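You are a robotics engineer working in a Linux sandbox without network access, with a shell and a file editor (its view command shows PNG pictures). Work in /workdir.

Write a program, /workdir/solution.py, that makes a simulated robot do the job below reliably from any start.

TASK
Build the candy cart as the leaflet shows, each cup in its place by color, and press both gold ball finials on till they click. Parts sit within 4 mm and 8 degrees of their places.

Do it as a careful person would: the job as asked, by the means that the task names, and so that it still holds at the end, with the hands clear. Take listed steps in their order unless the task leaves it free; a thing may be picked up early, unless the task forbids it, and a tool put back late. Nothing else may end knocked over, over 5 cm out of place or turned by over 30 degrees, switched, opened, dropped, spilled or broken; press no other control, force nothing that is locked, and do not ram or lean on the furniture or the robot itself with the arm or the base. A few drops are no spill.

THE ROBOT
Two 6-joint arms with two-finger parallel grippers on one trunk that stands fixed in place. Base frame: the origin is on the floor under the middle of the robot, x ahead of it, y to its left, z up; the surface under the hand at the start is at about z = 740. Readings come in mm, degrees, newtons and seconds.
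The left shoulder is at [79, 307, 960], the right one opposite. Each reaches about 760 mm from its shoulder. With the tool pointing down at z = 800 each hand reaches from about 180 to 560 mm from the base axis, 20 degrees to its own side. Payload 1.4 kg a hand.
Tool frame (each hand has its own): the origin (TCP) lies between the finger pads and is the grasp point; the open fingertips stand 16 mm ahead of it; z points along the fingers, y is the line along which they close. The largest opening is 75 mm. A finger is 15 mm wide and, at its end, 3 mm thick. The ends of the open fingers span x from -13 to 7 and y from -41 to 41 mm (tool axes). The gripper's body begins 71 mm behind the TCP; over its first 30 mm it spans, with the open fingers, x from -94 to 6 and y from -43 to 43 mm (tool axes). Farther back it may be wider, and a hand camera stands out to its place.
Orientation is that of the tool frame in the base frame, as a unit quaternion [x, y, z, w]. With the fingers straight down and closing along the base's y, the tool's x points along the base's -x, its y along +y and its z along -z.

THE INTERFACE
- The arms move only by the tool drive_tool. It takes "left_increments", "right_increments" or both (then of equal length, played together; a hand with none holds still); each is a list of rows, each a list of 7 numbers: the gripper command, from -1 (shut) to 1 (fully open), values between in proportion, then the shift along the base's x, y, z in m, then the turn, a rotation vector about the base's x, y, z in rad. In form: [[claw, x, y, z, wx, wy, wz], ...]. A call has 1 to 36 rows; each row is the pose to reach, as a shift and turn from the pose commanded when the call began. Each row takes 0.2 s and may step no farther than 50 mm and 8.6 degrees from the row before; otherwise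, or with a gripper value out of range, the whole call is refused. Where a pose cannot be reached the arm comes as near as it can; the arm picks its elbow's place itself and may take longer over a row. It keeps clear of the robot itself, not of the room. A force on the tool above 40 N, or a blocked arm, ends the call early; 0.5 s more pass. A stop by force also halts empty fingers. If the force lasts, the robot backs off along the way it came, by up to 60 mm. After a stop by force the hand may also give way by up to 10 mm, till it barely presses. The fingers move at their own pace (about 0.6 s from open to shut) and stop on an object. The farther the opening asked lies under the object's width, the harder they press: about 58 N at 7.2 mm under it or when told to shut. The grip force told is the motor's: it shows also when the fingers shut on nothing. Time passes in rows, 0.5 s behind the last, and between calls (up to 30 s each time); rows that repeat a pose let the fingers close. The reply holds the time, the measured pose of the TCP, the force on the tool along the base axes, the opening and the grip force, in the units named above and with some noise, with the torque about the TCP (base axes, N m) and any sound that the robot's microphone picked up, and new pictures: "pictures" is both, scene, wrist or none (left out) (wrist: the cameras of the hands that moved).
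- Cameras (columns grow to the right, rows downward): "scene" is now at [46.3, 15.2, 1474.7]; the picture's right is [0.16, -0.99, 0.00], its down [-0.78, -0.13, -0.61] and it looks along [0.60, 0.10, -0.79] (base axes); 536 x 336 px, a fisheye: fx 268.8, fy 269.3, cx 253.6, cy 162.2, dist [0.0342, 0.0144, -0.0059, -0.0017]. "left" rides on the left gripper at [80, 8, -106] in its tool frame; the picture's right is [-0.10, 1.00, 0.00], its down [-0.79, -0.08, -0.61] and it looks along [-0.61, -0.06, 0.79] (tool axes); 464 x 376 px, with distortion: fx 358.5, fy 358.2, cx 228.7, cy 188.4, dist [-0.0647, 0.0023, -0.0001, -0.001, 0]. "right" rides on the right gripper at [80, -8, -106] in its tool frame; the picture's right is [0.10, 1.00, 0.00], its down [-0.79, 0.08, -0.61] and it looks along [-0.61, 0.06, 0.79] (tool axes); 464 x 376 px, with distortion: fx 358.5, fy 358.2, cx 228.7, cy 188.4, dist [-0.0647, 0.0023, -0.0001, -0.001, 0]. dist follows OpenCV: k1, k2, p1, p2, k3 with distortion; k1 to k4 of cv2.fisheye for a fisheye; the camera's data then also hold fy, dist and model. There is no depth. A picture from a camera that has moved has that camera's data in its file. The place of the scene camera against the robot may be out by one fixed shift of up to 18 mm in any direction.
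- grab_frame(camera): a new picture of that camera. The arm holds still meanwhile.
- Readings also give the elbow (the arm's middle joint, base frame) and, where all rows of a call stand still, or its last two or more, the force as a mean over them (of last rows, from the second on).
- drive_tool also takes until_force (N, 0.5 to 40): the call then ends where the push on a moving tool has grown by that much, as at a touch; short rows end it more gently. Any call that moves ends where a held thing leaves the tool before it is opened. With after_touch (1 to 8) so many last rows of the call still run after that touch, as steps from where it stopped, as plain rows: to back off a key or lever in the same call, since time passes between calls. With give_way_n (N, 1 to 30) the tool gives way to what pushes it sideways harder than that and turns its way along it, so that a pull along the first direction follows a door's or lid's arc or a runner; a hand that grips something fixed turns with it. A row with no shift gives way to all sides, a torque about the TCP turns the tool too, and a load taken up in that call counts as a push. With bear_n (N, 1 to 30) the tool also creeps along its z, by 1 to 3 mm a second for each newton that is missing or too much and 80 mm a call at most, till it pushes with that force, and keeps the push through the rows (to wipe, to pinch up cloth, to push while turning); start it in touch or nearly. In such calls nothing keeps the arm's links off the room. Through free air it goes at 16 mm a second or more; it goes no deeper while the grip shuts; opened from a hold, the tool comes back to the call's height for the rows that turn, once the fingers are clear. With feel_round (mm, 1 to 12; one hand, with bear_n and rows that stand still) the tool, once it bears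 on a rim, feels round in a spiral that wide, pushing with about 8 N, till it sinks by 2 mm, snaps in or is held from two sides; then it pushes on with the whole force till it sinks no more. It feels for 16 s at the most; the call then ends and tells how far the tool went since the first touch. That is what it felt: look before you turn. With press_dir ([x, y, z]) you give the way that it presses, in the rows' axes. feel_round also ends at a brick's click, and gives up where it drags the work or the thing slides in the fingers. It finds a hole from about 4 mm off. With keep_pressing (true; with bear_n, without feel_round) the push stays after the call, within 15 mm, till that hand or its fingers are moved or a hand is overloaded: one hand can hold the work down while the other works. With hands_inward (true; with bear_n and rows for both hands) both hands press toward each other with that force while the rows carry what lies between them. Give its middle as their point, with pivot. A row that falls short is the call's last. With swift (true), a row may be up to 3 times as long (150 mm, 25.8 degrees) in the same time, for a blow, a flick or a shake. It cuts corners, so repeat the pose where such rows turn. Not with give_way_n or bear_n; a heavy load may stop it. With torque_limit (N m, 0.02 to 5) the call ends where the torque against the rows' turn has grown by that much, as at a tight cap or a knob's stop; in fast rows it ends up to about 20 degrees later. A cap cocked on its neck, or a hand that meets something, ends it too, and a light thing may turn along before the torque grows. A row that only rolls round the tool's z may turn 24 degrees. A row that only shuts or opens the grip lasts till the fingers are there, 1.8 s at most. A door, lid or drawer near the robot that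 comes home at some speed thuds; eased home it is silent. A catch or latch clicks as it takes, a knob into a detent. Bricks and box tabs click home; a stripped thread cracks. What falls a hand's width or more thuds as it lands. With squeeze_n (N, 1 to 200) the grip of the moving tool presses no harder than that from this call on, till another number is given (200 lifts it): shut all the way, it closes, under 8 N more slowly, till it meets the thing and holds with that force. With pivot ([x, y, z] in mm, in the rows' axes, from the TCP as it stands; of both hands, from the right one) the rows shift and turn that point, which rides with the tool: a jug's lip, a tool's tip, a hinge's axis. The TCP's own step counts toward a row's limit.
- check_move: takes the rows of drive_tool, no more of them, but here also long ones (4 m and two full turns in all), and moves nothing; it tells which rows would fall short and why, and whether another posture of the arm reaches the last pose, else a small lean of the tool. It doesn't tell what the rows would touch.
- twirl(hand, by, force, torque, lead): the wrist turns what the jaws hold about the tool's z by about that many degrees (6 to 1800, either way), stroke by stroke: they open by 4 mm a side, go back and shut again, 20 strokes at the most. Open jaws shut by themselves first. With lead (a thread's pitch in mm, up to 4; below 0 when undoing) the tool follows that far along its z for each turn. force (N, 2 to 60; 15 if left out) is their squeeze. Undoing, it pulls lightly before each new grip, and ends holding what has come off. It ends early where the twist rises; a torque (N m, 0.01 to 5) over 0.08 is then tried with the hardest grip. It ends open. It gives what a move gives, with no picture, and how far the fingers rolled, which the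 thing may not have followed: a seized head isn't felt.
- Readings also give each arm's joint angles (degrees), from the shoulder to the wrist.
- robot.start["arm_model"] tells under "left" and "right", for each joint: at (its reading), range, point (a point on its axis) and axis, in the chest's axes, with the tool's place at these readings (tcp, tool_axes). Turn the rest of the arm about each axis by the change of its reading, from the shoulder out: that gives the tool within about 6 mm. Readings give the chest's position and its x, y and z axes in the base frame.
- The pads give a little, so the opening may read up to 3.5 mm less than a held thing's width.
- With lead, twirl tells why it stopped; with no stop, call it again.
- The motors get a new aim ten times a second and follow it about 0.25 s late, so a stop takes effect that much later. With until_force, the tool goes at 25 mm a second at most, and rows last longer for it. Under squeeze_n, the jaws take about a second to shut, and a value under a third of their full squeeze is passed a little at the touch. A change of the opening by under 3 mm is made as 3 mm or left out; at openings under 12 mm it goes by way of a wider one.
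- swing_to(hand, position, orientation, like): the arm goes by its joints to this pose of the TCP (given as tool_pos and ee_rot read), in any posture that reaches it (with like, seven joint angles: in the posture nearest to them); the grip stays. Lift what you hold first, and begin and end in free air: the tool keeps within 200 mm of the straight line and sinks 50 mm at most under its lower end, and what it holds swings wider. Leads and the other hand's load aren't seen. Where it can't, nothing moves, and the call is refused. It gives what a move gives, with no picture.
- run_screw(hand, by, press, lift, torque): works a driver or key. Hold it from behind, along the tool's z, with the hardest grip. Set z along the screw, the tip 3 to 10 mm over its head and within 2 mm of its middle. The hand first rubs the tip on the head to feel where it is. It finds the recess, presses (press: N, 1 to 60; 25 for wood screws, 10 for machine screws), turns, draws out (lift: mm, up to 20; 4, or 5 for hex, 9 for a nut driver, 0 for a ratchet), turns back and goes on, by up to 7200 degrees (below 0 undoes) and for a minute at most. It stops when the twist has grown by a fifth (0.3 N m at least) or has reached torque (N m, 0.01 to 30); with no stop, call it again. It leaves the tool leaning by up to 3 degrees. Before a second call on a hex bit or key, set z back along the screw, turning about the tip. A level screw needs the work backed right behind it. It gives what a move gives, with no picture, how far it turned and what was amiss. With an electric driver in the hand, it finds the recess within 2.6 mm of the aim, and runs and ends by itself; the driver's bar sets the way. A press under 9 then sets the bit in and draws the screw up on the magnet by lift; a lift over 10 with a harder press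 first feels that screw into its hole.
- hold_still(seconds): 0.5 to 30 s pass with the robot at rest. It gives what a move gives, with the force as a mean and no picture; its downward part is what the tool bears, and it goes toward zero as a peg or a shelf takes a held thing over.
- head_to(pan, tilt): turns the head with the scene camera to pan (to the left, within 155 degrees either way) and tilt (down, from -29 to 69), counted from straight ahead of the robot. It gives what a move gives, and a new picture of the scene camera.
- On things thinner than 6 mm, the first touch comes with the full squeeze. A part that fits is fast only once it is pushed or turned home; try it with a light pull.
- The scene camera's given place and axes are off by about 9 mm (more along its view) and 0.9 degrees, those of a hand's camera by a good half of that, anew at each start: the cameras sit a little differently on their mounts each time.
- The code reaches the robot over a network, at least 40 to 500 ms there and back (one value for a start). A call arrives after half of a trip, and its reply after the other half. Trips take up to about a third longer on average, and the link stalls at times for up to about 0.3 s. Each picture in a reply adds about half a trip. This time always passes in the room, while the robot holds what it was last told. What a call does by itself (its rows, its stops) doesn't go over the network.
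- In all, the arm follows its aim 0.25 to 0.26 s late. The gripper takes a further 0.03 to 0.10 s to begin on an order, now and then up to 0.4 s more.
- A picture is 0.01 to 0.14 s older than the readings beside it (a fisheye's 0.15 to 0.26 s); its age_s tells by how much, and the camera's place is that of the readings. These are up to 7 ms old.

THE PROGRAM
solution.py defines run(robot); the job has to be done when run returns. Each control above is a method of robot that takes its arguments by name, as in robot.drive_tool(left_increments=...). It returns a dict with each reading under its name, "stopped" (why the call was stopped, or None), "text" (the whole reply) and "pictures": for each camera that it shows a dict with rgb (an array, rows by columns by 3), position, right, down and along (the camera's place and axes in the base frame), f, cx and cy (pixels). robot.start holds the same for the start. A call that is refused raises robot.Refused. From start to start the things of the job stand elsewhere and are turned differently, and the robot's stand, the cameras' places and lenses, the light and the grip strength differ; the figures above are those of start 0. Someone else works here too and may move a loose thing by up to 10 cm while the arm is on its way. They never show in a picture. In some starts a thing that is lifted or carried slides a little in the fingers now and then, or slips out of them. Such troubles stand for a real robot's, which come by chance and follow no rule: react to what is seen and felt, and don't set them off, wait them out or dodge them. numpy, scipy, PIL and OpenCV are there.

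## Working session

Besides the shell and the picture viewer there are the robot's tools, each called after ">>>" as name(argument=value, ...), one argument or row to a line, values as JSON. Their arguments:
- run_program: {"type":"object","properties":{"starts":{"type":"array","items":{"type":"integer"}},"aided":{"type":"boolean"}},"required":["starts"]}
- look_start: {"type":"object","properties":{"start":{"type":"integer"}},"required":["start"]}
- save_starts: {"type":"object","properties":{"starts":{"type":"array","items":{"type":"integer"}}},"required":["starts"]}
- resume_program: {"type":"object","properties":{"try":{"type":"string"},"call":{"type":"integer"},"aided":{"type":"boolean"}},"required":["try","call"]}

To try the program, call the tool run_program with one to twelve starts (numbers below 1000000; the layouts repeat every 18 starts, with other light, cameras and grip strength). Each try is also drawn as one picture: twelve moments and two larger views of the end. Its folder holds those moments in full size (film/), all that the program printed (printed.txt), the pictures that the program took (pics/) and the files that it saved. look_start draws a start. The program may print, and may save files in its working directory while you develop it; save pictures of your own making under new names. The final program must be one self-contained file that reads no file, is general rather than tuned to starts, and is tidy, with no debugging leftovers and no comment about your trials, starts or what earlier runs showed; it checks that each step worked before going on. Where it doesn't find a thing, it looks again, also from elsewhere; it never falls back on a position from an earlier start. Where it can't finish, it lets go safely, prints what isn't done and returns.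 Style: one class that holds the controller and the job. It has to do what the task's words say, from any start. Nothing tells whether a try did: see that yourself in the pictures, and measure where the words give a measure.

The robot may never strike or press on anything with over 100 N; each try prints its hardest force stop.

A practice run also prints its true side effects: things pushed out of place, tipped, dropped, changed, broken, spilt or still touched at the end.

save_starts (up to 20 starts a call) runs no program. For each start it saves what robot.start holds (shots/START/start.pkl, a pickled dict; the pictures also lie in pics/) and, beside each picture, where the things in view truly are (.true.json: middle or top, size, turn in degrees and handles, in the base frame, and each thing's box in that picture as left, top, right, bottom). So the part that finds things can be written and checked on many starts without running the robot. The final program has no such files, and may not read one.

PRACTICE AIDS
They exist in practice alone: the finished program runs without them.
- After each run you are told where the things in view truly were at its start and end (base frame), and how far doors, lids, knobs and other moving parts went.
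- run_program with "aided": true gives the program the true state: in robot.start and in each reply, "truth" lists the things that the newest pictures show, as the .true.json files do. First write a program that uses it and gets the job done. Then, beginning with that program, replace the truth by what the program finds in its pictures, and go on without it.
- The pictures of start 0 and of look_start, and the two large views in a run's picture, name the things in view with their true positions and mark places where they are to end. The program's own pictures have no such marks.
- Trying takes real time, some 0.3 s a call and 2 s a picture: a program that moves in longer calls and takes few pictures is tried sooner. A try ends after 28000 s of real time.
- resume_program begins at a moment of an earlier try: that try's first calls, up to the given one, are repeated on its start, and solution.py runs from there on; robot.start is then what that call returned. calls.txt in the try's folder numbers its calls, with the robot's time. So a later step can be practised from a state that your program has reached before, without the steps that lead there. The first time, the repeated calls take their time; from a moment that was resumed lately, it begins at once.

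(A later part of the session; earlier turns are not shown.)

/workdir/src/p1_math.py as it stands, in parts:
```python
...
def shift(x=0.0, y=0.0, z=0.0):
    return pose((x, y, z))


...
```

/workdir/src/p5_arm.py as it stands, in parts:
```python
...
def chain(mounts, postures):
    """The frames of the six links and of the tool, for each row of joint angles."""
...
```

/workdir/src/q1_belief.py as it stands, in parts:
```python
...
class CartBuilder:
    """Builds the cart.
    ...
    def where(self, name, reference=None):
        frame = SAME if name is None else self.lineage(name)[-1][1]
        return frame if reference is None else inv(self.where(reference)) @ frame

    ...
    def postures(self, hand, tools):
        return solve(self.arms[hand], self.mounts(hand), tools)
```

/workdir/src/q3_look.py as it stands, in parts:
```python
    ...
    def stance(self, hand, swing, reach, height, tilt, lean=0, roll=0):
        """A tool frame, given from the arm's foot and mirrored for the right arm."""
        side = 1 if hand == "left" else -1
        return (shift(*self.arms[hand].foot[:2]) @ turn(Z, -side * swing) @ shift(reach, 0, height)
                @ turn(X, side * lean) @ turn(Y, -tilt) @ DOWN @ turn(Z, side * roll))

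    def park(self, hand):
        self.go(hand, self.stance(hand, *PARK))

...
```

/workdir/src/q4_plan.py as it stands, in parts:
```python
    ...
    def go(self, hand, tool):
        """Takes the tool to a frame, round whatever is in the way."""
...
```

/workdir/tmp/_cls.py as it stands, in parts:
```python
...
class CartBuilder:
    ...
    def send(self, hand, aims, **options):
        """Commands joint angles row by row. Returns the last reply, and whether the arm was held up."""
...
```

```bash
cd /workdir; cat tmp/x_dev.py; cat tmp/build.py; cat tmp/dev.py; cat tmp/cfg.json; cat tmp/dry.py; ls runs | tail -5
```

```text
import pickle, json, os, time, traceback
np.set_printoptions(precision=1, suppress=True, linewidth=200)
CFG = json.load(open('/workdir/tmp/cfg.json'))
class Proxy:
    def __init__(s, robot, n=0): s.r = robot; s.n = n; s.start = robot.start; s.Refused = robot.Refused; s.last = robot.start; s.t = 0
    def __getattr__(s, k):
        f = getattr(s.r, k)
        def g(**kw):
            r = f(**kw); s.n += 1; s.last = r; s.t = r.get('t', s.t)
            if r.get('stopped') or any('sound' in x or 'heard' in x or 'reach' in x for x in r): s.log('  !!', r.get('stopped'), {x: r[x] for x in r if 'sound' in x or 'heard' in x or 'reach' in x})
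            return r
        return g
    def log(s, *a):
        with open('dbg.txt', 'a') as f: print(f'[{s.n}]', *a, file=f)
class Dev(CartBuilder):
    def save(s, tag):
        d = {k: v for k, v in s.__dict__.items() if k not in ('robot', 'nodes')}
        d['nodes'] = {n: SimpleNamespace(**{**x.__dict__, 'kind': bool(x.kind)}) for n, x in s.nodes.items()}
        pickle.dump(d, open(f'{tag}.pkl', 'wb'))
    def mark(s, what): s.robot.log('==', what, f't={s.robot.t:.0f}'); s.save(f'ck{s.robot.n}')
    def restore(s, path):
        s.__dict__.update(pickle.load(open(path, 'rb')))
        for n, x in s.nodes.items(): x.kind = KINDS[n.split()[0]] if x.kind else None
    def snap(s, camera):
        v = super().snap(camera); n = s.robot.n
        pickle.dump(s.robot.last, open(f'pic{n}.pkl', 'wb')); s.save(f'pre{n}'); return v
    def look(s, camera, *names):
        s.notes = []; r = super().look(camera, *names); s.robot.log(' look', camera[0], ' '.join(s.notes)); s.notes = None; s.save(f'post{s.robot.n}'); return r
    def match(s, view, name, slack=0.0):
        r = super().match(view, name, slack)
        if getattr(s, 'notes', None) is not None and (len(s.notes) < 2 or r.count >= 20 and merit(r) < .42):
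            s.notes.append(f'{name}:{r.score:.2f}/{r.count}/{r.strain:.0f}/{norm(step_between(s.where(name, view.camera), r.frame)[:3]):.1f}')
        return r
    def offset(s, name, place):
        r = super().offset(name, place); s.robot.log('  offset', np.array(r), s.where(name, place.base)[:3, 3] - place.frame[:3, 3]); return r
    def creep(s, hand, tool, back, point=(0, 0, 0), within=0.4):
        n = s.robot.n; r = super().creep(hand, tool, back, point, within)
        s.robot.log('  creep', s.robot.n - n, 'trim', r, 'miss', carry(s.where(hand), point) - carry(tool, point), f'{gap(tool, s.where(hand))[1]:.1f}deg'); return r
    def take(s, way):
        T = s.where(way.name) @ way.hold
        s.robot.log(' take', way.name, way.hand, f'w{way.grip.width} cost {way.cost:.1f} tilt {np.degrees(np.arccos(-T[2, 2])):.0f} at', T[:3, 3]); super().take(way)
        s.robot.log('  held', s.arms[way.hand].width, step_between(SAME, s.where(way.name, way.hand) @ way.hold) * [1, 1, 1, 57.3, 57.3, 57.3])
    def fit_part(s, name, place): s.mark(f'fit {name} {place.frame[:3, 3]}'); return super().fit_part(name, place)
    def set_down(s, name, frame): s.mark(f'set_down {name} {frame[:3, 3]} {heading(frame):.0f}'); return super().set_down(name, frame)
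def make(robot):
    if 'arm_model' in robot.start: return Dev(Proxy(robot)), False
    b = Dev.__new__(Dev); b.robot = Proxy(robot, CFG['call']); b.restore(f"/workdir/runs/{CFG['try']}/ck{CFG['call']}.pkl"); return b, True
def run(robot):
    b, resumed = make(robot); t = time.time()
    try:
        if not resumed:
            b.survey(); b.mark('surveyed'); site = b.choose_site()
            if site is not None: b.set_down('deck', site)
        for part, seats in LEAFLET.items():
            if part not in CFG['parts']: continue
            names = [n for n in NAMES[part] if b.nodes[n].parent not in ('deck', 'canopy')]
            free = [p for p in seats if not any(norm(b.where(n, p.base)[:3, 3] - p.frame[:3, 3]) < 20 for n in NAMES[part] if n not in names)]
            for name, place in b.pairing(names, free, b.layout())[1]: b.fit_part(name, place)
        b.mark('end')
    except Exception:
        b.robot.log(traceback.format_exc()[-700:])
    b.robot.log('real', round(time.time() - t))
import glob,sys
src=''.join(open(f).read() for f in sorted(glob.glob('/workdir/src/[pq]*_*.py')))
if len(sys.argv)>1: src+='\n\n'+open(sys.argv[1]).read()
compile(src,'solution.py','exec')
open('/workdir/solution.py','w').write(src); print(len(src.splitlines()),'lines')
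import sys,pickle,glob,json,time,os
for _f in sorted(glob.glob('/workdir/src/p*_*.py')): exec(compile(open(_f).read(),_f,'exec'))
open('/workdir/tmp/_cls.py','w').write(''.join(open(f).read() for f in sorted(glob.glob('/workdir/src/q*_*.py')))); exec(compile(open('/workdir/tmp/_cls.py').read(),'/workdir/tmp/_cls.py','exec'))
np.set_printoptions(precision=2,suppress=True,linewidth=170)
def load(run):
    return pickle.load(open(glob.glob(f'/workdir/runs/{run}*/log.pkl')[0],'rb'))
_c={}
def pics(run):
    if run not in _c:
        st,log=load(run); _c[run]=[r for r in log if r.get('pictures')]
    return _c[run]
def V(run,k,cam=None):
    r=pics(run)[k]; cam=cam or list(r['pictures'])[0]
    v=make_view(r['pictures'][cam]); v.reply=r; v.cam=cam
    if cam!='scene':
        v.tool=pose(r[cam+'_tool_pos'],Rotation.from_quat(r[cam+'_ee_rot']).as_matrix()); v.width=r[cam+'_width']
    return v
def grid(ims,out,cols):
    h=max(i.shape[0] for i in ims); w=max(i.shape[1] for i in ims)
    rows=(len(ims)+cols-1)//cols
    M=np.zeros((rows*h,cols*w,3),np.uint8)
    for k,i in enumerate(ims):
        M[k//cols*h:k//cols*h+i.shape[0],k%cols*w:k%cols*w+i.shape[1]]=i
    cv2.imwrite(out,M)
def bright(im,g=0.75):
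    return (255*np.clip(im/np.percentile(im,99.7),0,1)**g).astype(np.uint8)
def rectify(v,frame,x0,x1,y0,y1,sc=4,step=10,cam=None):
    """plane z=0 of frame (world)"""
    xs=np.arange(x0,x1,1/sc); ys=np.arange(y1,y0,-1/sc)
    P=np.stack([*np.meshgrid(xs,ys),np.zeros((len(ys),len(xs)))],-1)
    uv=project(v,carry((inv(v.frame)@frame) if cam is None else cam@frame,P)).astype(np.float32)
    im=np.ascontiguousarray(bright(cv2.remap(v.image,uv,None,cv2.INTER_CUBIC))[...,::-1])
    for x in range(int(np.ceil(x0/step))*step,int(x1),step):
        for y in range(int(np.ceil(y0/step))*step,int(y1),step):
            c=(int((x-x0)*sc),int((y1-y)*sc)); cv2.circle(im,c,1,(255,0,0) if x and y else (0,0,255),-1)
        if x%(2*step)==0: cv2.putText(im,str(x),(int((x-x0)*sc)-10,12),0,0.4,(0,255,255),1)
    for y in range(int(np.ceil(y0/step))*step,int(y1),step):
        if y%(2*step)==0: cv2.putText(im,str(y),(0,int((y1-y)*sc)+4),0,0.4,(0,255,255),1)
    return im
def overlay(v,bodies,behind=None,sc=2,crop=None,flip=True,text='',spacing=3):
    e=visible_edges(v,bodies,render(v,bodies,behind),spacing)
    im=np.ascontiguousarray(cv2.resize(bright(v.image),None,fx=sc,fy=sc,interpolation=cv2.INTER_CUBIC)[...,::-1])
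    uv=project(v,e.spots)
    if len(uv):
        pl,stg=edge_peaks(v,e,3); hit=(stg*np.exp(-0.5*pl**2)).max(1)
        for p,h in zip(uv,hit):
            cv2.circle(im,tuple(np.round(((p+0.5)*sc-0.5)*16).astype(int)),12,(255,255,0) if h>0.35 else (0,0,255),-1,cv2.LINE_AA,4)
        if crop is not None:
            lo=np.maximum(uv.min(0)-crop,0)*sc; hi=(uv.max(0)+crop)*sc
            im=im[int(lo[1]):int(hi[1]),int(lo[0]):int(hi[0])]
    if flip and getattr(v,'cam','')!='scene': im=im[::-1,::-1]
    im=np.ascontiguousarray(im)
    cv2.putText(im,text,(3,14),0,0.5,(0,255,255),1)
    return im
def darkmask(v,thr=0.30):
    """hide fingers: big dark component touching the bottom"""
    g=cv2.GaussianBlur(v.image,(0,0),1.5); lum=g.mean(2); sat=(g.max(2)-g.min(2))
    m=((lum<thr*np.percentile(lum,90)+12)&(sat<0.2*lum+4)).astype(np.uint8)
    m=cv2.morphologyEx(m,cv2.MORPH_OPEN,np.ones((7,7))); m[-50:]=1; m[:120]=0
    n,l=cv2.connectedComponents(m); m=(l==l[-1,200]).astype(np.uint8)
    v.valid=v.valid&~(cv2.dilate(m,np.ones((9,9)))>0)
    return v
def refine(build,P,free,obs,iters=5,sig=3.0,verbose=True):
    """obs: list of dict(view, frame(cam), behind, cov). build(P)->mesh or list of meshes"""
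    P=dict(P); P0=dict(P)
    for it in range(iters):
        ms=build(P); ms=ms if isinstance(ms,list) else [ms]
        D=[]
        for k in free:
            Q=dict(P); Q[k]+=0.02; m2=build(Q); m2=m2 if isinstance(m2,list) else [m2]
            assert all(len(a.points)==len(b.points) for a,b in zip(ms,m2)),k
            D.append([(b.points-a.points)/0.02 for a,b in zip(ms,m2)])
        n=len(free); H=np.eye(n)/sig**2; g=np.array([P0[k]-P[k] for k in free])/sig**2; back=[]; sc=[]
        for o in obs:
            v=o['view']; mi=o.get('mesh',0); m=ms[mi]; o.setdefault('guess',o['frame']); S=inv(o.get('cov',spread(20,6)))
            r=fit(v,[(m,np.eye(4))],o['frame'],o.get('cov',spread(20,6)),o.get('behind')); o['frame']=r.frame; sc.append(r.score)
            b=[(m,o['frame'])]; e=visible_edges(v,b,render(v,b,o.get('behind')),2.0)
            if len(e.spots)<8: back.append(None); continue
            pl,stg=edge_peaks(v,e,4); miss,w=match_weights(pl,stg,2.0 if it<iters-2 else 1.0)
            Jp=edge_jacobian(v,o['frame'],carry(inv(o['frame']),e.spots),e.normals)
            en=m.ends[e.edges]
            Jd=np.array([((d[mi][en[:,0]]*(1-e.part[:,None])+d[mi][en[:,1]]*e.part[:,None])*Jp[:,:3]).sum(1) for d in D]).T
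            A=(Jp.T*w)@Jp+S; Bm=(Jp.T*w)@Jd; a=(Jp.T*w)@miss+S@step_between(o['frame'],o['guess'])
            H+=(Jd.T*w)@Jd-Bm.T@inv(A)@Bm; g+=(Jd.T*w)@miss-Bm.T@inv(A)@a; back.append((A,Bm,a))
        d=np.linalg.solve(H,g)
        for k,x in zip(free,d): P[k]+=x
        for o,bk in zip(obs,back):
            if bk: o['frame']=moved(o['frame'],np.linalg.solve(bk[0],bk[2]-bk[1]@d))
    if verbose:
        print('scores',np.round(sc,2)); print(' '.join(f'{k}={P[k]:.2f}({s:.2f})' for k,s in zip(free,np.sqrt(np.diag(inv(H))))))
    return P
UPX=turn(X,90)   # outline (x,z), thickness along -y
UPY=turn(Z,90)@turn(X,90)  # outline (y,z), thickness along x
{"parts":["wheel"]}
"""dry run on the mock with the surveyed belief, no pictures"""
import sys,pickle,os,time,numpy as np
from mock import Mock
S={}; exec(compile(open('/workdir/solution.py').read(),'/workdir/solution.py','exec'),S); globals().update(S)
os.makedirs('/tmp/dry',exist_ok=True); os.chdir('/tmp/dry')
class Dry(Dev):
    def save(s,t): pass
    def look(s,c,*n): return [True]*len(n)
    def survey(s):
        nodes,s.cov,_=pickle.load(open(f'/workdir/tmp/w{K}.pkl','rb')); s.nodes=nodes
        for n,x in s.nodes.items(): x.kind=KINDS[n.split()[0]] if x.kind else None
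        s.note(s.robot.r.reply())
        for h in HANDS: s.arms[h].lag*=0; s.park(h)
    def take(s,way): s.gw=way.grip.width; super().take(way)
    def note(s,r):
        for h in HANDS:
            if r[h+'_width']<1: r[h+'_width']=s.gw-1
        return super().note(r)
S['Dev']=Dry; S['CFG']['parts']=list(LEAFLET)
for K in sys.argv[1:]:
    open('dbg.txt','w').close(); m=Mock(S,pickle.load(open(f'/workdir/shots/{K}/start.pkl','rb'))); run(m); t=open('dbg.txt').read()
    print(K,m.calls,m.rows,[l for l in t.splitlines() if 'set_down' in l][:1],' '.join(t.splitlines()[-3:]) if 'Error' not in t else [l for l in t.splitlines() if '==' in l][-1]+'\n'+t[-400:],flush=True)
017_start14
017_start15
017_start16
017_start17
017_start9
```

```bash
cd /workdir/tmp; python3 build.py x_dev.py; echo '{"parts":["wheel"]}' > cfg.json
```

```text
1547 lines
```

>>> run_program(
  starts=[1],
)

```text
start 1: the program ran to its end; ended at 269 s after 166 calls; force stops 0; side effects: none; picture: runs/018_start1/film.png
truly, at the start (base frame, mm): plywood cart deck middle [393.0, 106.0, 784.0], turned -91.0 degrees; pink cart wheel middle [295.0, 407.0, 791.0], turned -90.0 degrees; white scalloped rail middle [355.0, 355.0, 765.0], turned -90.0 degrees; white cart upright middle [480.0, 400.0, 817.0], turned -90.0 degrees; pink cart wheel middle [295.0, 303.0, 791.0], turned -90.0 degrees; gold axle pin middle [277.0, -374.0, 754.0], turned -107.0 degrees; white scalloped rail middle [415.0, 355.0, 765.0], turned -90.0 degrees; white cart upright middle [480.0, 310.0, 817.0], turned -90.0 degrees; teal candy cup middle [454.0, -96.0, 757.0], turned 171.0 degrees; orange candy cup middle [345.0, -407.0, 757.0], turned -4.0 degrees; purple candy cup middle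 [385.0, -152.0, 757.0], turned 66.0 degrees; striped canopy middle [489.0, -258.0, 759.0], turned -90.0 degrees; candy chalkboard middle [285.0, -187.0, 784.0], turned -90.0 degrees; cart handle middle [275.0, 120.0, 761.0], turned 0.0 degrees; gold ball finial middle [264.0, -280.0, 751.0], turned 135.0 degrees; gold ball finial middle [390.0, -308.0, 751.0], turned 133.0 degrees
truly, at the end (base frame, mm): plywood cart deck middle [408.0, 42.0, 784.0], turned 27.0 degrees; pink cart wheel middle [429.0, 117.0, 786.0], turned -153.0 degrees; white scalloped rail middle [355.0, 355.0, 765.0], turned -90.0 degrees; white cart upright middle [480.0, 400.0, 817.0], turned -90.0 degrees; pink cart wheel middle [481.0, 15.0, 786.0], turned -153.0 degrees; white scalloped rail middle [415.0, 355.0, 765.0], turned -90.0 degrees; white cart upright middle [480.0, 310.0, 817.0], turned -90.0 degrees; teal candy cup middle [454.0, -96.0, 757.0], turned 171.0 degrees; orange candy cup middle [345.0, -407.0, 757.0], turned -4.0 degrees; purple candy cup middle [385.0, -152.0, 757.0], turned 66.0 degrees; striped canopy middle [489.0, -258.0, 759.0], turned -90.0 degrees; candy chalkboard middle [285.0, -187.0, 784.0], turned -90.0 degrees; cart handle middle [275.0, 120.0, 761.0], turned 0.0 degrees; gold ball finial middle [264.0, -280.0, 751.0], turned 135.0 degrees; gold ball finial middle [390.0, -308.0, 751.0], turned 133.0 degrees; white bearing disc middle [285.0, -645.0, 744.0], turned -90.0 degrees
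```

```bash
cd /workdir; cat runs/018_start1/dbg.txt; cat runs/018_start1/printed.txt | head
```

```text
[28] == surveyed t=44
[28] == set_down deck [430.  60. 806.] 30 t=44
[28]  take deck right w17 cost 0.6 tilt 20 at [390.2 111.  816.7]
[31]  look r deck:0.80/1205/14/4.2 leaflet:0.98/62/0/4.1
[43]   creep 12 trim [-1.1 -0.  -0.4] miss [1.1 0.3 1.4] 0.4deg
[44]  look r deck:0.81/1205/9/2.0 leaflet:0.98/62/0/3.6
[48]  look r deck:0.83/1151/2/0.8 leaflet:0.98/60/0/6.1
[48]   held 18.3 [-1.3 -0.   0.7  0.1 -0.   0.1]
[50]  look r deck:0.79/1168/2/0.1 rack:0.88/59/12/6.3
[55]  look r deck:0.80/1187/2/4.4 rack:0.90/116/1/1.7
[55] == fit wheel 1 [ 30.  -57.  -19.3] t=115
[55]  take wheel 1 right w6 cost 0.9 tilt 47 at [295.7 285.1 830.6]
[58]  look r wheel 1:0.74/167/10/3.8 rack:0.85/96/8/2.3
[60]   creep 2 trim [0. 0. 0.] miss [-0.2 -0.2  0.1] 0.2deg
[61]  look r wheel 1:0.72/163/2/0.8 rack:0.88/104/2/1.1
[65]  look r wheel 1:0.63/166/3/1.6 rack:0.89/87/7/1.9
[65]   held 5.1 [-0.4 -0.  -0.5 -0.1 -0.   0. ]
[67]  look r deck:0.83/833/6/2.5 wheel 1:0.61/170/0/0.4
[79]   creep 12 trim [-0.1 -0.1 -0.3] miss [-1.6 -1.6 -0.6] 0.2deg
[80]  look r deck:0.82/874/3/1.2 wheel 1:0.59/173/0/0.2
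[80]   offset [36.6  3.   0.1] [ -2.9 -36.6  -0.9]
[84]   creep 4 trim [-0.2 -0.1  0.6] miss [-0.3  0.8  0.3] 0.3deg
[85]  look r deck:0.82/859/1/0.4 wheel 1:0.60/173/0/0.2
[85]   offset [34.9  0.6  0.1] [ -0.5 -34.9   0.2]
[87]  look r deck:0.77/817/1/1.4 wheel 1:0.48/171/0/0.1
[87]   offset [2.4 0.5 0.3] [ 0.3 -2.4  0.4]
[89]  look r deck:0.84/854/15/7.1 wheel 1:0.60/171/0/0.3
[93]   creep 4 trim [-1.9 -1.1 -0.9] miss [-0.8  0.8  0.1] 0.4deg
[94]  look r deck:0.82/862/46/3.3 wheel 1:0.61/174/0/0.3
[94]   offset [36.9  0.4  0.2] [ -0.3 -36.9   0.2]
[96]  look r deck:0.78/846/3/3.2 wheel 1:0.51/169/0/0.1
[96]   offset [4.5 0.2 0.3] [-0.1 -4.5  0.1]
[98]  look r deck:0.85/839/11/5.2 wheel 1:0.61/169/0/0.1
[110]   creep 12 trim [ 0.1  0.1 -0.3] miss [-0.5 -5.5 -2.1] 0.8deg
[111]  look r deck:0.82/840/35/4.1 wheel 1:0.62/169/0/0.1
[111]   offset [43.8  3.3  0.9] [ -2.6 -43.8  -2. ]
[121]   creep 10 trim [-0.6 -0.3 -0.4] miss [-0.6  1.1  0.2] 0.2deg
[122]  look r deck:0.82/859/1/0.6 wheel 1:0.59/174/0/0.0
[122]   offset [34.7  0.7  0.2] [ -0.6 -34.7   0.4]
[124]   creep 2 trim [0. 0. 0.] miss [ 0.1 -0.1 -0.2] 0.1deg
[125]  look r deck:0.81/856/1/0.4 wheel 1:0.60/173/0/0.1
[125]   offset [36.   0.7  0.1] [ -0.5 -36.   -0.5]
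[127]  look r deck:0.79/771/0/1.4 wheel 1:0.43/171/0/0.3
[127]   offset [0.1 0.6 0.2] [ 0.6 -0.1 -0. ]
[131]  look r deck:0.80/707/5/1.2 wheel 1:0.63/153/1/1.2
[131] == fit wheel 2 [ 30.   57.  -19.3] t=217
[132]  take wheel 2 left w6 cost 1.0 tilt 22 at [295.1 391.2 832.3]
[135]  look l wheel 2:0.61/277/9/4.7 rack:0.90/168/4/1.3
[137]   creep 2 trim [0. 0. 0.] miss [-0.8 -0.2  0.1] 0.4deg
[138]  look l wheel 2:0.56/253/4/1.0 rack:0.90/179/4/0.9
[142]  look l wheel 2:0.61/219/1/0.7 rack:0.92/159/2/0.8
[142]   held 5.1 [-0.3  0.  -0.2  0.   0.1 -0. ]
[144]  look l deck:0.71/688/5/1.9 wheel 2:0.61/223/1/0.3
[156]   creep 12 trim [0.  0.  0.1] miss [-0.5 -0.8  0.1] 0.3deg
[157]  look l deck:0.72/715/1/0.7 wheel 2:0.59/227/0/0.1
[157]   offset [35.7  1.1  0.2] [-1.1 35.7 -0. ]
[159]   creep 2 trim [0. 0. 0.] miss [ 0.6 -0.6 -0.1] 0.3deg
[160]  look l deck:0.71/716/0/0.2 wheel 2:0.61/223/1/0.2
[160]   offset [35.3  0.4  0.2] [ 0.4 35.3 -0.1]
[162]  look l deck:0.77/701/1/0.8 wheel 2:0.52/220/0/0.2
[162]   offset [0.9 0.3 0.8] [0.1 0.9 0.2]
[166]  look l deck:0.80/667/1/0.5 wheel 2:0.49/202/0/0.6
[166] == end t=269
[166] real 272
```

View /workdir/runs/018_start1/film.png

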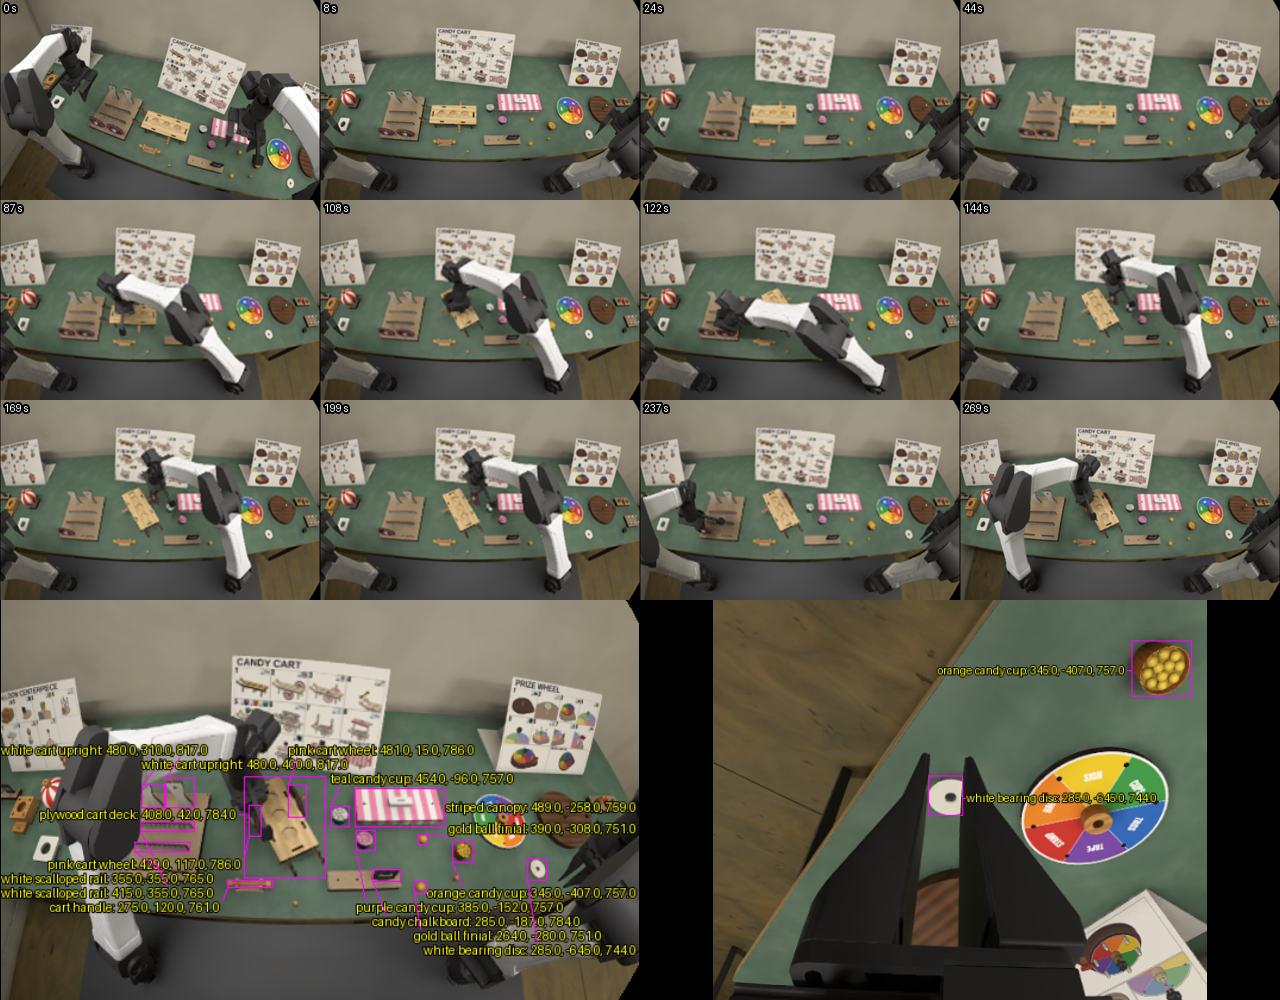

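```bash
cd /workdir/tmp; echo '{"try":"018_start1","call":166,"parts":["pin","handle","teal","orange","purple","rail","upright","canopy","ball","board"]}' > cfg.json; head -5 ../runs/018_start1/calls.txt; tail -3 ../runs/018_start1/calls.txt
```

```text
1 2.8 s drive_tool
2 6.4 s drive_tool
3 7.7 s head_to
4 7.8 s grab_frame
5 10.6 s drive_tool
164 266.9 s drive_tool
165 268.8 s drive_tool
166 268.9 s grab_frame
```

>>> resume_program(
  try="018_start1",
  call=166,
)

```text
start 1: the program crashed; ended at 269 s after 0 calls; force stops 0; side effects: none; picture: runs/019_start1/film.png
truly, at the start (base frame, mm): plywood cart deck middle [393.0, 106.0, 784.0], turned -91.0 degrees; pink cart wheel middle [295.0, 407.0, 791.0], turned -90.0 degrees; white scalloped rail middle [355.0, 355.0, 765.0], turned -90.0 degrees; white cart upright middle [480.0, 400.0, 817.0], turned -90.0 degrees; pink cart wheel middle [295.0, 303.0, 791.0], turned -90.0 degrees; gold axle pin middle [277.0, -374.0, 754.0], turned -107.0 degrees; white scalloped rail middle [415.0, 355.0, 765.0], turned -90.0 degrees; white cart upright middle [480.0, 310.0, 817.0], turned -90.0 degrees; teal candy cup middle [454.0, -96.0, 757.0], turned 171.0 degrees; orange candy cup middle [345.0, -407.0, 757.0], turned -4.0 degrees; purple candy cup middle [385.0, -152.0, 757.0], turned 66.0 degrees; striped canopy middle [489.0, -258.0, 759.0], turned -90.0 degrees; candy chalkboard middle [285.0, -187.0, 784.0], turned -90.0 degrees; cart handle middle [275.0, 120.0, 761.0], turned 0.0 degrees; gold ball finial middle [264.0, -280.0, 751.0], turned 135.0 degrees; gold ball finial middle [390.0, -308.0, 751.0], turned 133.0 degrees
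truly, at the end (base frame, mm): plywood cart deck middle [408.0, 42.0, 784.0], turned 27.0 degrees; pink cart wheel middle [429.0, 117.0, 786.0], turned -153.0 degrees; white scalloped rail middle [355.0, 355.0, 765.0], turned -90.0 degrees; white cart upright middle [480.0, 400.0, 817.0], turned -90.0 degrees; pink cart wheel middle [481.0, 15.0, 786.0], turned -153.0 degrees; white scalloped rail middle [415.0, 355.0, 765.0], turned -90.0 degrees; white cart upright middle [480.0, 310.0, 817.0], turned -90.0 degrees; teal candy cup middle [454.0, -96.0, 757.0], turned 171.0 degrees; orange candy cup middle [345.0, -407.0, 757.0], turned -4.0 degrees; purple candy cup middle [385.0, -152.0, 757.0], turned 66.0 degrees; striped canopy middle [489.0, -258.0, 759.0], turned -90.0 degrees; candy chalkboard middle [285.0, -187.0, 784.0], turned -90.0 degrees; cart handle middle [275.0, 120.0, 761.0], turned 0.0 degrees; gold ball finial middle [264.0, -280.0, 751.0], turned 135.0 degrees; gold ball finial middle [390.0, -308.0, 751.0], turned 133.0 degrees; white bearing disc middle [285.0, -645.0, 744.0], turned -90.0 degrees
Traceback (most recent call last):
  File "solution.py", line 1534, in run
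    b, resumed = make(robot); t = time.time()
                 ~~~~^^^^^^^
  File "solution.py", line 1531, in make
    if 'arm_model' in robot.start: return Dev(Proxy(robot)), False
                                          ~~~^^^^^^^^^^^^^^
  File "solution.py", line 862, in __init__
    arm.camera = inv(read_tool(robot.start, hand)) @ make_view(robot.start["pictures"][hand]).frame
                                                               ~~~~~~~~~~~~~~~~~~~~~~~^^^^^^
KeyError: 'right'
```

```bash
cd /workdir/tmp; sed -i "s/if 'arm_model' in robot.start: return/if robot.start.get('t', 9) < 1 and len(robot.start['pictures']) == 3: return/" x_dev.py; python3 build.py x_dev.py
```

```text
1547 lines
```

>>> resume_program(
  try="018_start1",
  call=166,
)

```text
start 1: the program ran to its end; ended at 535 s after 190 calls; force stops 0; side effects: cart cup teal is still touched; picture: runs/020_start1/film.png
truly, at the start (base frame, mm): plywood cart deck middle [393.0, 106.0, 784.0], turned -91.0 degrees; pink cart wheel middle [295.0, 407.0, 791.0], turned -90.0 degrees; white scalloped rail middle [355.0, 355.0, 765.0], turned -90.0 degrees; white cart upright middle [480.0, 400.0, 817.0], turned -90.0 degrees; pink cart wheel middle [295.0, 303.0, 791.0], turned -90.0 degrees; gold axle pin middle [277.0, -374.0, 754.0], turned -107.0 degrees; white scalloped rail middle [415.0, 355.0, 765.0], turned -90.0 degrees; white cart upright middle [480.0, 310.0, 817.0], turned -90.0 degrees; teal candy cup middle [454.0, -96.0, 757.0], turned 171.0 degrees; orange candy cup middle [345.0, -407.0, 757.0], turned -4.0 degrees; purple candy cup middle [385.0, -152.0, 757.0], turned 66.0 degrees; striped canopy middle [489.0, -258.0, 759.0], turned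 -90.0 degrees; candy chalkboard middle [285.0, -187.0, 784.0], turned -90.0 degrees; cart handle middle [275.0, 120.0, 761.0], turned 0.0 degrees; gold ball finial middle [264.0, -280.0, 751.0], turned 135.0 degrees; gold ball finial middle [390.0, -308.0, 751.0], turned 133.0 degrees
truly, at the end (base frame, mm): plywood cart deck middle [407.0, 41.0, 784.0], turned 27.0 degrees; pink cart wheel middle [428.0, 116.0, 786.0], turned -153.0 degrees; gold axle pin middle [420.0, 130.0, 794.0], turned 102.0 degrees; white scalloped rail middle [355.0, 355.0, 765.0], turned -90.0 degrees; white cart upright middle [480.0, 400.0, 817.0], turned -90.0 degrees; pink cart wheel middle [480.0, 15.0, 786.0], turned -153.0 degrees; gold axle pin middle [488.0, 0.0, 794.0], turned 142.0 degrees; white scalloped rail middle [415.0, 355.0, 765.0], turned -90.0 degrees; white cart upright middle [480.0, 310.0, 817.0], turned -90.0 degrees; teal candy cup middle [455.0, -96.0, 782.0], turned 171.0 degrees; purple candy cup middle [385.0, -152.0, 757.0], turned 66.0 degrees; striped canopy middle [473.0, -330.0, 759.0], turned -90.0 degrees; candy chalkboard middle [285.0, -187.0, 784.0], turned -90.0 degrees; cart handle middle [303.0, -14.0, 818.0], turned 27.0 degrees; gold ball finial middle [264.0, -280.0, 751.0], turned 135.0 degrees; gold ball finial middle [390.0, -308.0, 751.0], turned 133.0 degrees
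```

```bash
cd /workdir; cat runs/020_start1/dbg.txt
```

```text
[166] == fit pin 2 [ 30.  -73.  -24.4] t=0
[167]  take pin 2 right w12.7 cost 1.9 tilt 20 at [ 279.8 -373.4  768. ]
[170]  look r pin 2:0.79/51/0/0.6 orange:0.63/282/1/0.7
[174]   creep 4 trim [ 1.7  0.3 -0.5] miss [ 0.6  0.2 -1.1] 0.3deg
[175]  look r pin 2:0.76/54/7/1.7 orange:0.64/273/3/1.4
[179]  look r pin 2:0.65/50/0/0.6 orange:0.66/313/2/1.3
[179]   held 11.3 [ 1.1 -0.  -0.6  0.  -0.2 -0. ]
[181]  look r deck:0.85/391/0/0.6 pin 2:0.52/52/0/0.5
[193]   creep 12 trim [ 1.  -0.6 -0. ] miss [-1.1  1.5 -3.2] 0.4deg
[194]  look r deck:0.84/396/3/1.2 pin 2:0.61/44/0/0.8
[194]   offset [10.7  2.1  0.2] [-0.1  2.1 10.7]
[206]   creep 12 trim [ 0.6 -0.2 -0. ] miss [ 0.3 -1.  -1.4] 0.2deg
[207]  look r deck:0.83/391/17/2.8 pin 2:0.56/51/0/1.0
[207]   offset [12.8  0.6  0.2] [-0.2  0.5 12.8]
[209]  look r deck:0.73/762/1/0.5 pin 2:0.59/53/0/0.7
[209]   offset [8.8 0.8 0.2] [0.8 0.  8.8]
[211]  look r deck:0.74/719/8/1.5 pin 2:0.62/51/1/1.4
[215]   creep 4 trim [-1. -0.  0.] miss [ 0.3 -0.   2.7] 0.2deg
[216]  look r deck:0.84/370/4/0.8 pin 2:0.58/49/0/0.7
[216]   offset [17.1  2.   0.4] [ 1.2 -1.5 17.1]
[228]   creep 12 trim [ 2.7 -0.3 -0. ] miss [-1.2 -0.4 -3.2] 0.5deg
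[229]  look r deck:0.82/378/1/0.7 pin 2:0.56/51/0/0.7
[229]   offset [11.   1.1  0.4] [-0.1 -1.1 11. ]
[241]   creep 12 trim [-1.1  0.2  0. ] miss [ 0.3 -2.4 -0.4] 0.3deg
[242]  look r deck:0.82/382/11/2.1 pin 2:0.56/50/0/0.7
[242]   offset [13.9  1.2  0.3] [-0.8 -0.9 13.9]
[244]  look r deck:0.74/782/1/2.2 pin 2:0.61/46/0/1.0
[244]   offset [-1.5  0.2  0.2] [-0.2 -0.  -1.5]
[248]  look r deck:0.78/369/13/3.6 pin 2:0.67/53/2/1.8
[248] == fit pin 1 [ 30.   73.  -24.4] t=378
[249]  take pin 1 left w12.7 cost 3.2 tilt 40 at [228.6  18.1 766.6]
[252]  look l pin 1:0.63/67/2/3.5 deck:0.51/249/9/2.4 cradle:0.42/324/18/9.5
[264]   creep 12 trim [-0.5  0.4 -0.4] miss [1.  0.1 0.6] 0.3deg
[265]  look l pin 1:0.63/72/1/2.5 deck:0.43/207/2/1.0 cradle:0.42/359/18/8.7
[269]  look l pin 1:0.45/61/2/2.2 deck:0.44/242/8/1.7
[269]   held 10.9 [ 1.5  0.  -0.6 -0.  -0.   0. ]
[271]  look l deck:0.74/757/5/2.0 pin 1:0.48/62/1/1.3
[283]   creep 12 trim [ 0.7  0.5 -0. ] miss [-0.8 -0.   0.1] 0.4deg
[284]  look l deck:0.72/714/4/1.3 pin 1:0.36/67/2/1.1 wheel 2:0.73/758/228/0.5
[284]   offset [14.2  0.6  0.4] [-0.1  0.6 14.2]
[286]  look l deck:0.55/1374/0/0.6 pin 1:0.41/39/1/0.6 wheel 2:0.46/717/13/0.1
[286]   offset [-0.4  0.7  0.3] [-0.4  0.6 -0.4]
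[290]  look l deck:0.73/760/4/2.2 pin 1:0.51/49/3/1.9 wheel 2:0.71/702/207/0.2
[290] == fit handle [-141.     0.    11.9] t=442
[290]  take handle left w9.6 cost 0.9 tilt 9 at [274.7 123.3 770.9]
[293]  look l handle:0.58/229/3/1.3 deck:0.87/215/7/1.9
[295]   creep 2 trim [0. 0. 0.] miss [-0.6 -0.8 -0.4] 0.2deg
[296]  look l handle:0.55/258/4/1.0 deck:0.86/171/2/0.5
[300]  look l handle:0.48/197/1/0.7 deck:0.91/277/2/0.7
[300]   held 8.6 [ 0.8  0.  -0.5  0.  -0.2  0. ]
[302]  look l deck:0.81/611/5/2.0 handle:0.68/192/0/0.0
[314]   creep 12 trim [ 0.7  0.9 -0. ] miss [-1.8  0.2  0.3] 0.1deg
[315]  look l deck:0.84/662/1/0.8 handle:0.69/189/0/0.2
[315]   offset [18.   2.2  0. ] [-1.9  1.2 18. ]
[325]   creep 10 trim [ 0.1 -0.2  0. ] miss [ 0.1  0.3 -0.4] 0.1deg
[326]  look l deck:0.83/660/5/1.4 handle:0.69/186/0/0.1
[326]   offset [17.2  1.7  0.1] [-1.7 -0.1 17.2]
[338]   creep 12 trim [ 1.1 -0.8  0. ] miss [-1.8  0.9 -2. ] 0.3deg
[339]  look l deck:0.84/691/1/0.9 handle:0.69/186/0/0.1
[339]   offset [15.5  2.7  0.2] [-2.   1.8 15.5]
[341]  look l deck:0.81/778/2/1.1 handle:0.70/183/0/0.3
[341]   offset [0.9 1.1 0.1] [-0.7 -0.9  0.9]
[345]  look l deck:0.80/749/1/0.6 handle:0.72/227/1/1.0
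[345] == fit teal [-54.    0.   -5.7] t=512
[346]  take teal right w44 cost 0.8 tilt 10 at [454.3 -96.2 774.9]
[349]  look r teal:0.45/277/2/1.8 canopy:0.01/216/0/0.4
[351]   creep 2 trim [0. 0. 0.] miss [ 0.7  0.4 -0.8] 0.2deg
[352]  look r teal:0.46/312/3/1.4 canopy:0.01/210/0/0.3
[356]  look r teal:0.43/320/7/2.4 canopy:0.01/176/0/0.2
[356] ^
  File "solution.py", line 1526, in take
    s.robot.log(' take', way.name, way.hand, f'w{way.grip.width} cost {way.cost:.1f} tilt {np.degrees(np.arccos(-T[2, 2])):.0f} at', T[:3, 3]); super().take(way)
                                                                                                                                                ~~~~~~~~~~~~^^^^^
  File "solution.py", line 1400, in take
    self.expect(self.look(hand, name)[0] is not False, f"the {name} isn't in the hand")
    ~~~~~~~~~~~^^^^^^^^^^^^^^^^^^^^^^^^^^^^^^^^^^^^^^^^^^^^^^^^^^^^^^^^^^^^^^^^^^^^^^^^
  File "solution.py", line 1357, in expect
    raise RuntimeError(trouble)
RuntimeError: the teal isn't in the hand

[356] real 205
```

```bash
cd /workdir/tmp; cat > x_rep.py <<'EOF'
import pickle
def run(robot):
    b = CartBuilder(robot); out = []
    b.park('left')
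    hand = 'right'; arm = b.arms[hand]
    def mv(aims, tag):
        r = b.send(hand, aims); out.append((tag, np.array(aims[-1]), arm.posture.copy(), np.array(r[hand + '_joint angles']), r[hand + '_tool_pos'], r[hand + '_ee_rot'], r[hand + '_ft_force']))
    for P, st in enumerate([(40, 420, 900, 15), (20, 300, 880, -10)]):
        T = b.stance(hand, *st); b.go(hand, T); q = b.postures(hand, T)[0][0]
        up = b.postures(hand, shift(z=25) @ T)[0][0] - q
        out.append((('q', P), q, up))
        for size, n in ((3, 1), (3, 2), (3, 4), (3, 10), (2, 2), (5, 3)):
            d = size * np.where(np.abs(up) > 0.3, np.sign(up), 1) * np.array([0.6, 1, 1, 1, 1, 1])
            if chain(arm.mounts, q + d)[0, 6, 2, 3] < 860: d = -d
            for k in range(6):
                e = (k >= 3) * (k - 2) * 0.13
                mv([q + d + e] * 2, ('back', P, size, n, k))
                mv(list(np.linspace(q + d, q, n + 1)[1:] + e), ('in', P, size, n, k))
        for n in (3, 8):
            for k, end in enumerate((0, 0, 0, 3, 6, 9, 12, 0)):
                mv([q + up] * 2, ('vback', P, end, n, k))
                mv(list(np.linspace(q + up, q + up * end / 25, n + 1)[1:]), ('vin', P, end, n, k))
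        mv([q + up] * 2, ('vback', P, 0, 0, 0))
        for k in range(1, 26): mv([q + up * (1 - k / 25)], ('step', P, k))
    pickle.dump((out, arm.mounts), open('rep.pkl', 'wb'))
EOF
python3 build.py x_rep.py
```

```text
1510 lines
```

>>> run_program(
  starts=[1],
)

```text
start 1: the program ran to its end; ended at 296 s after 263 calls; force stops 0; side effects: none; picture: runs/021_start1/film.png
truly, at the start (base frame, mm): plywood cart deck middle [393.0, 106.0, 784.0], turned -91.0 degrees; pink cart wheel middle [295.0, 407.0, 791.0], turned -90.0 degrees; white scalloped rail middle [355.0, 355.0, 765.0], turned -90.0 degrees; white cart upright middle [480.0, 400.0, 817.0], turned -90.0 degrees; pink cart wheel middle [295.0, 303.0, 791.0], turned -90.0 degrees; gold axle pin middle [277.0, -374.0, 754.0], turned -107.0 degrees; white scalloped rail middle [415.0, 355.0, 765.0], turned -90.0 degrees; white cart upright middle [480.0, 310.0, 817.0], turned -90.0 degrees; teal candy cup middle [454.0, -96.0, 757.0], turned 171.0 degrees; orange candy cup middle [345.0, -407.0, 757.0], turned -4.0 degrees; purple candy cup middle [385.0, -152.0, 757.0], turned 66.0 degrees; striped canopy middle [489.0, -258.0, 759.0], turned -90.0 degrees; candy chalkboard middle [285.0, -187.0, 784.0], turned -90.0 degrees; cart handle middle [275.0, 120.0, 761.0], turned 0.0 degrees; gold ball finial middle [264.0, -280.0, 751.0], turned 135.0 degrees; gold ball finial middle [390.0, -308.0, 751.0], turned 133.0 degrees
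truly, at the end (base frame, mm): plywood cart deck middle [393.0, 106.0, 784.0], turned -91.0 degrees; pink cart wheel middle [295.0, 407.0, 791.0], turned -90.0 degrees; white scalloped rail middle [355.0, 355.0, 765.0], turned -90.0 degrees; white cart upright middle [480.0, 400.0, 817.0], turned -90.0 degrees; pink cart wheel middle [295.0, 303.0, 791.0], turned -90.0 degrees; gold axle pin middle [277.0, -374.0, 754.0], turned -107.0 degrees; white scalloped rail middle [415.0, 355.0, 765.0], turned -90.0 degrees; white cart upright middle [480.0, 310.0, 817.0], turned -90.0 degrees; teal candy cup middle [454.0, -96.0, 757.0], turned 171.0 degrees; orange candy cup middle [345.0, -407.0, 757.0], turned -4.0 degrees; purple candy cup middle [385.0, -152.0, 757.0], turned 66.0 degrees; striped canopy middle [489.0, -258.0, 759.0], turned -90.0 degrees; candy chalkboard middle [285.0, -187.0, 784.0], turned -90.0 degrees; cart handle middle [275.0, 120.0, 761.0], turned 0.0 degrees; gold ball finial middle [264.0, -280.0, 751.0], turned 135.0 degrees; gold ball finial middle [390.0, -308.0, 751.0], turned 133.0 degrees
```

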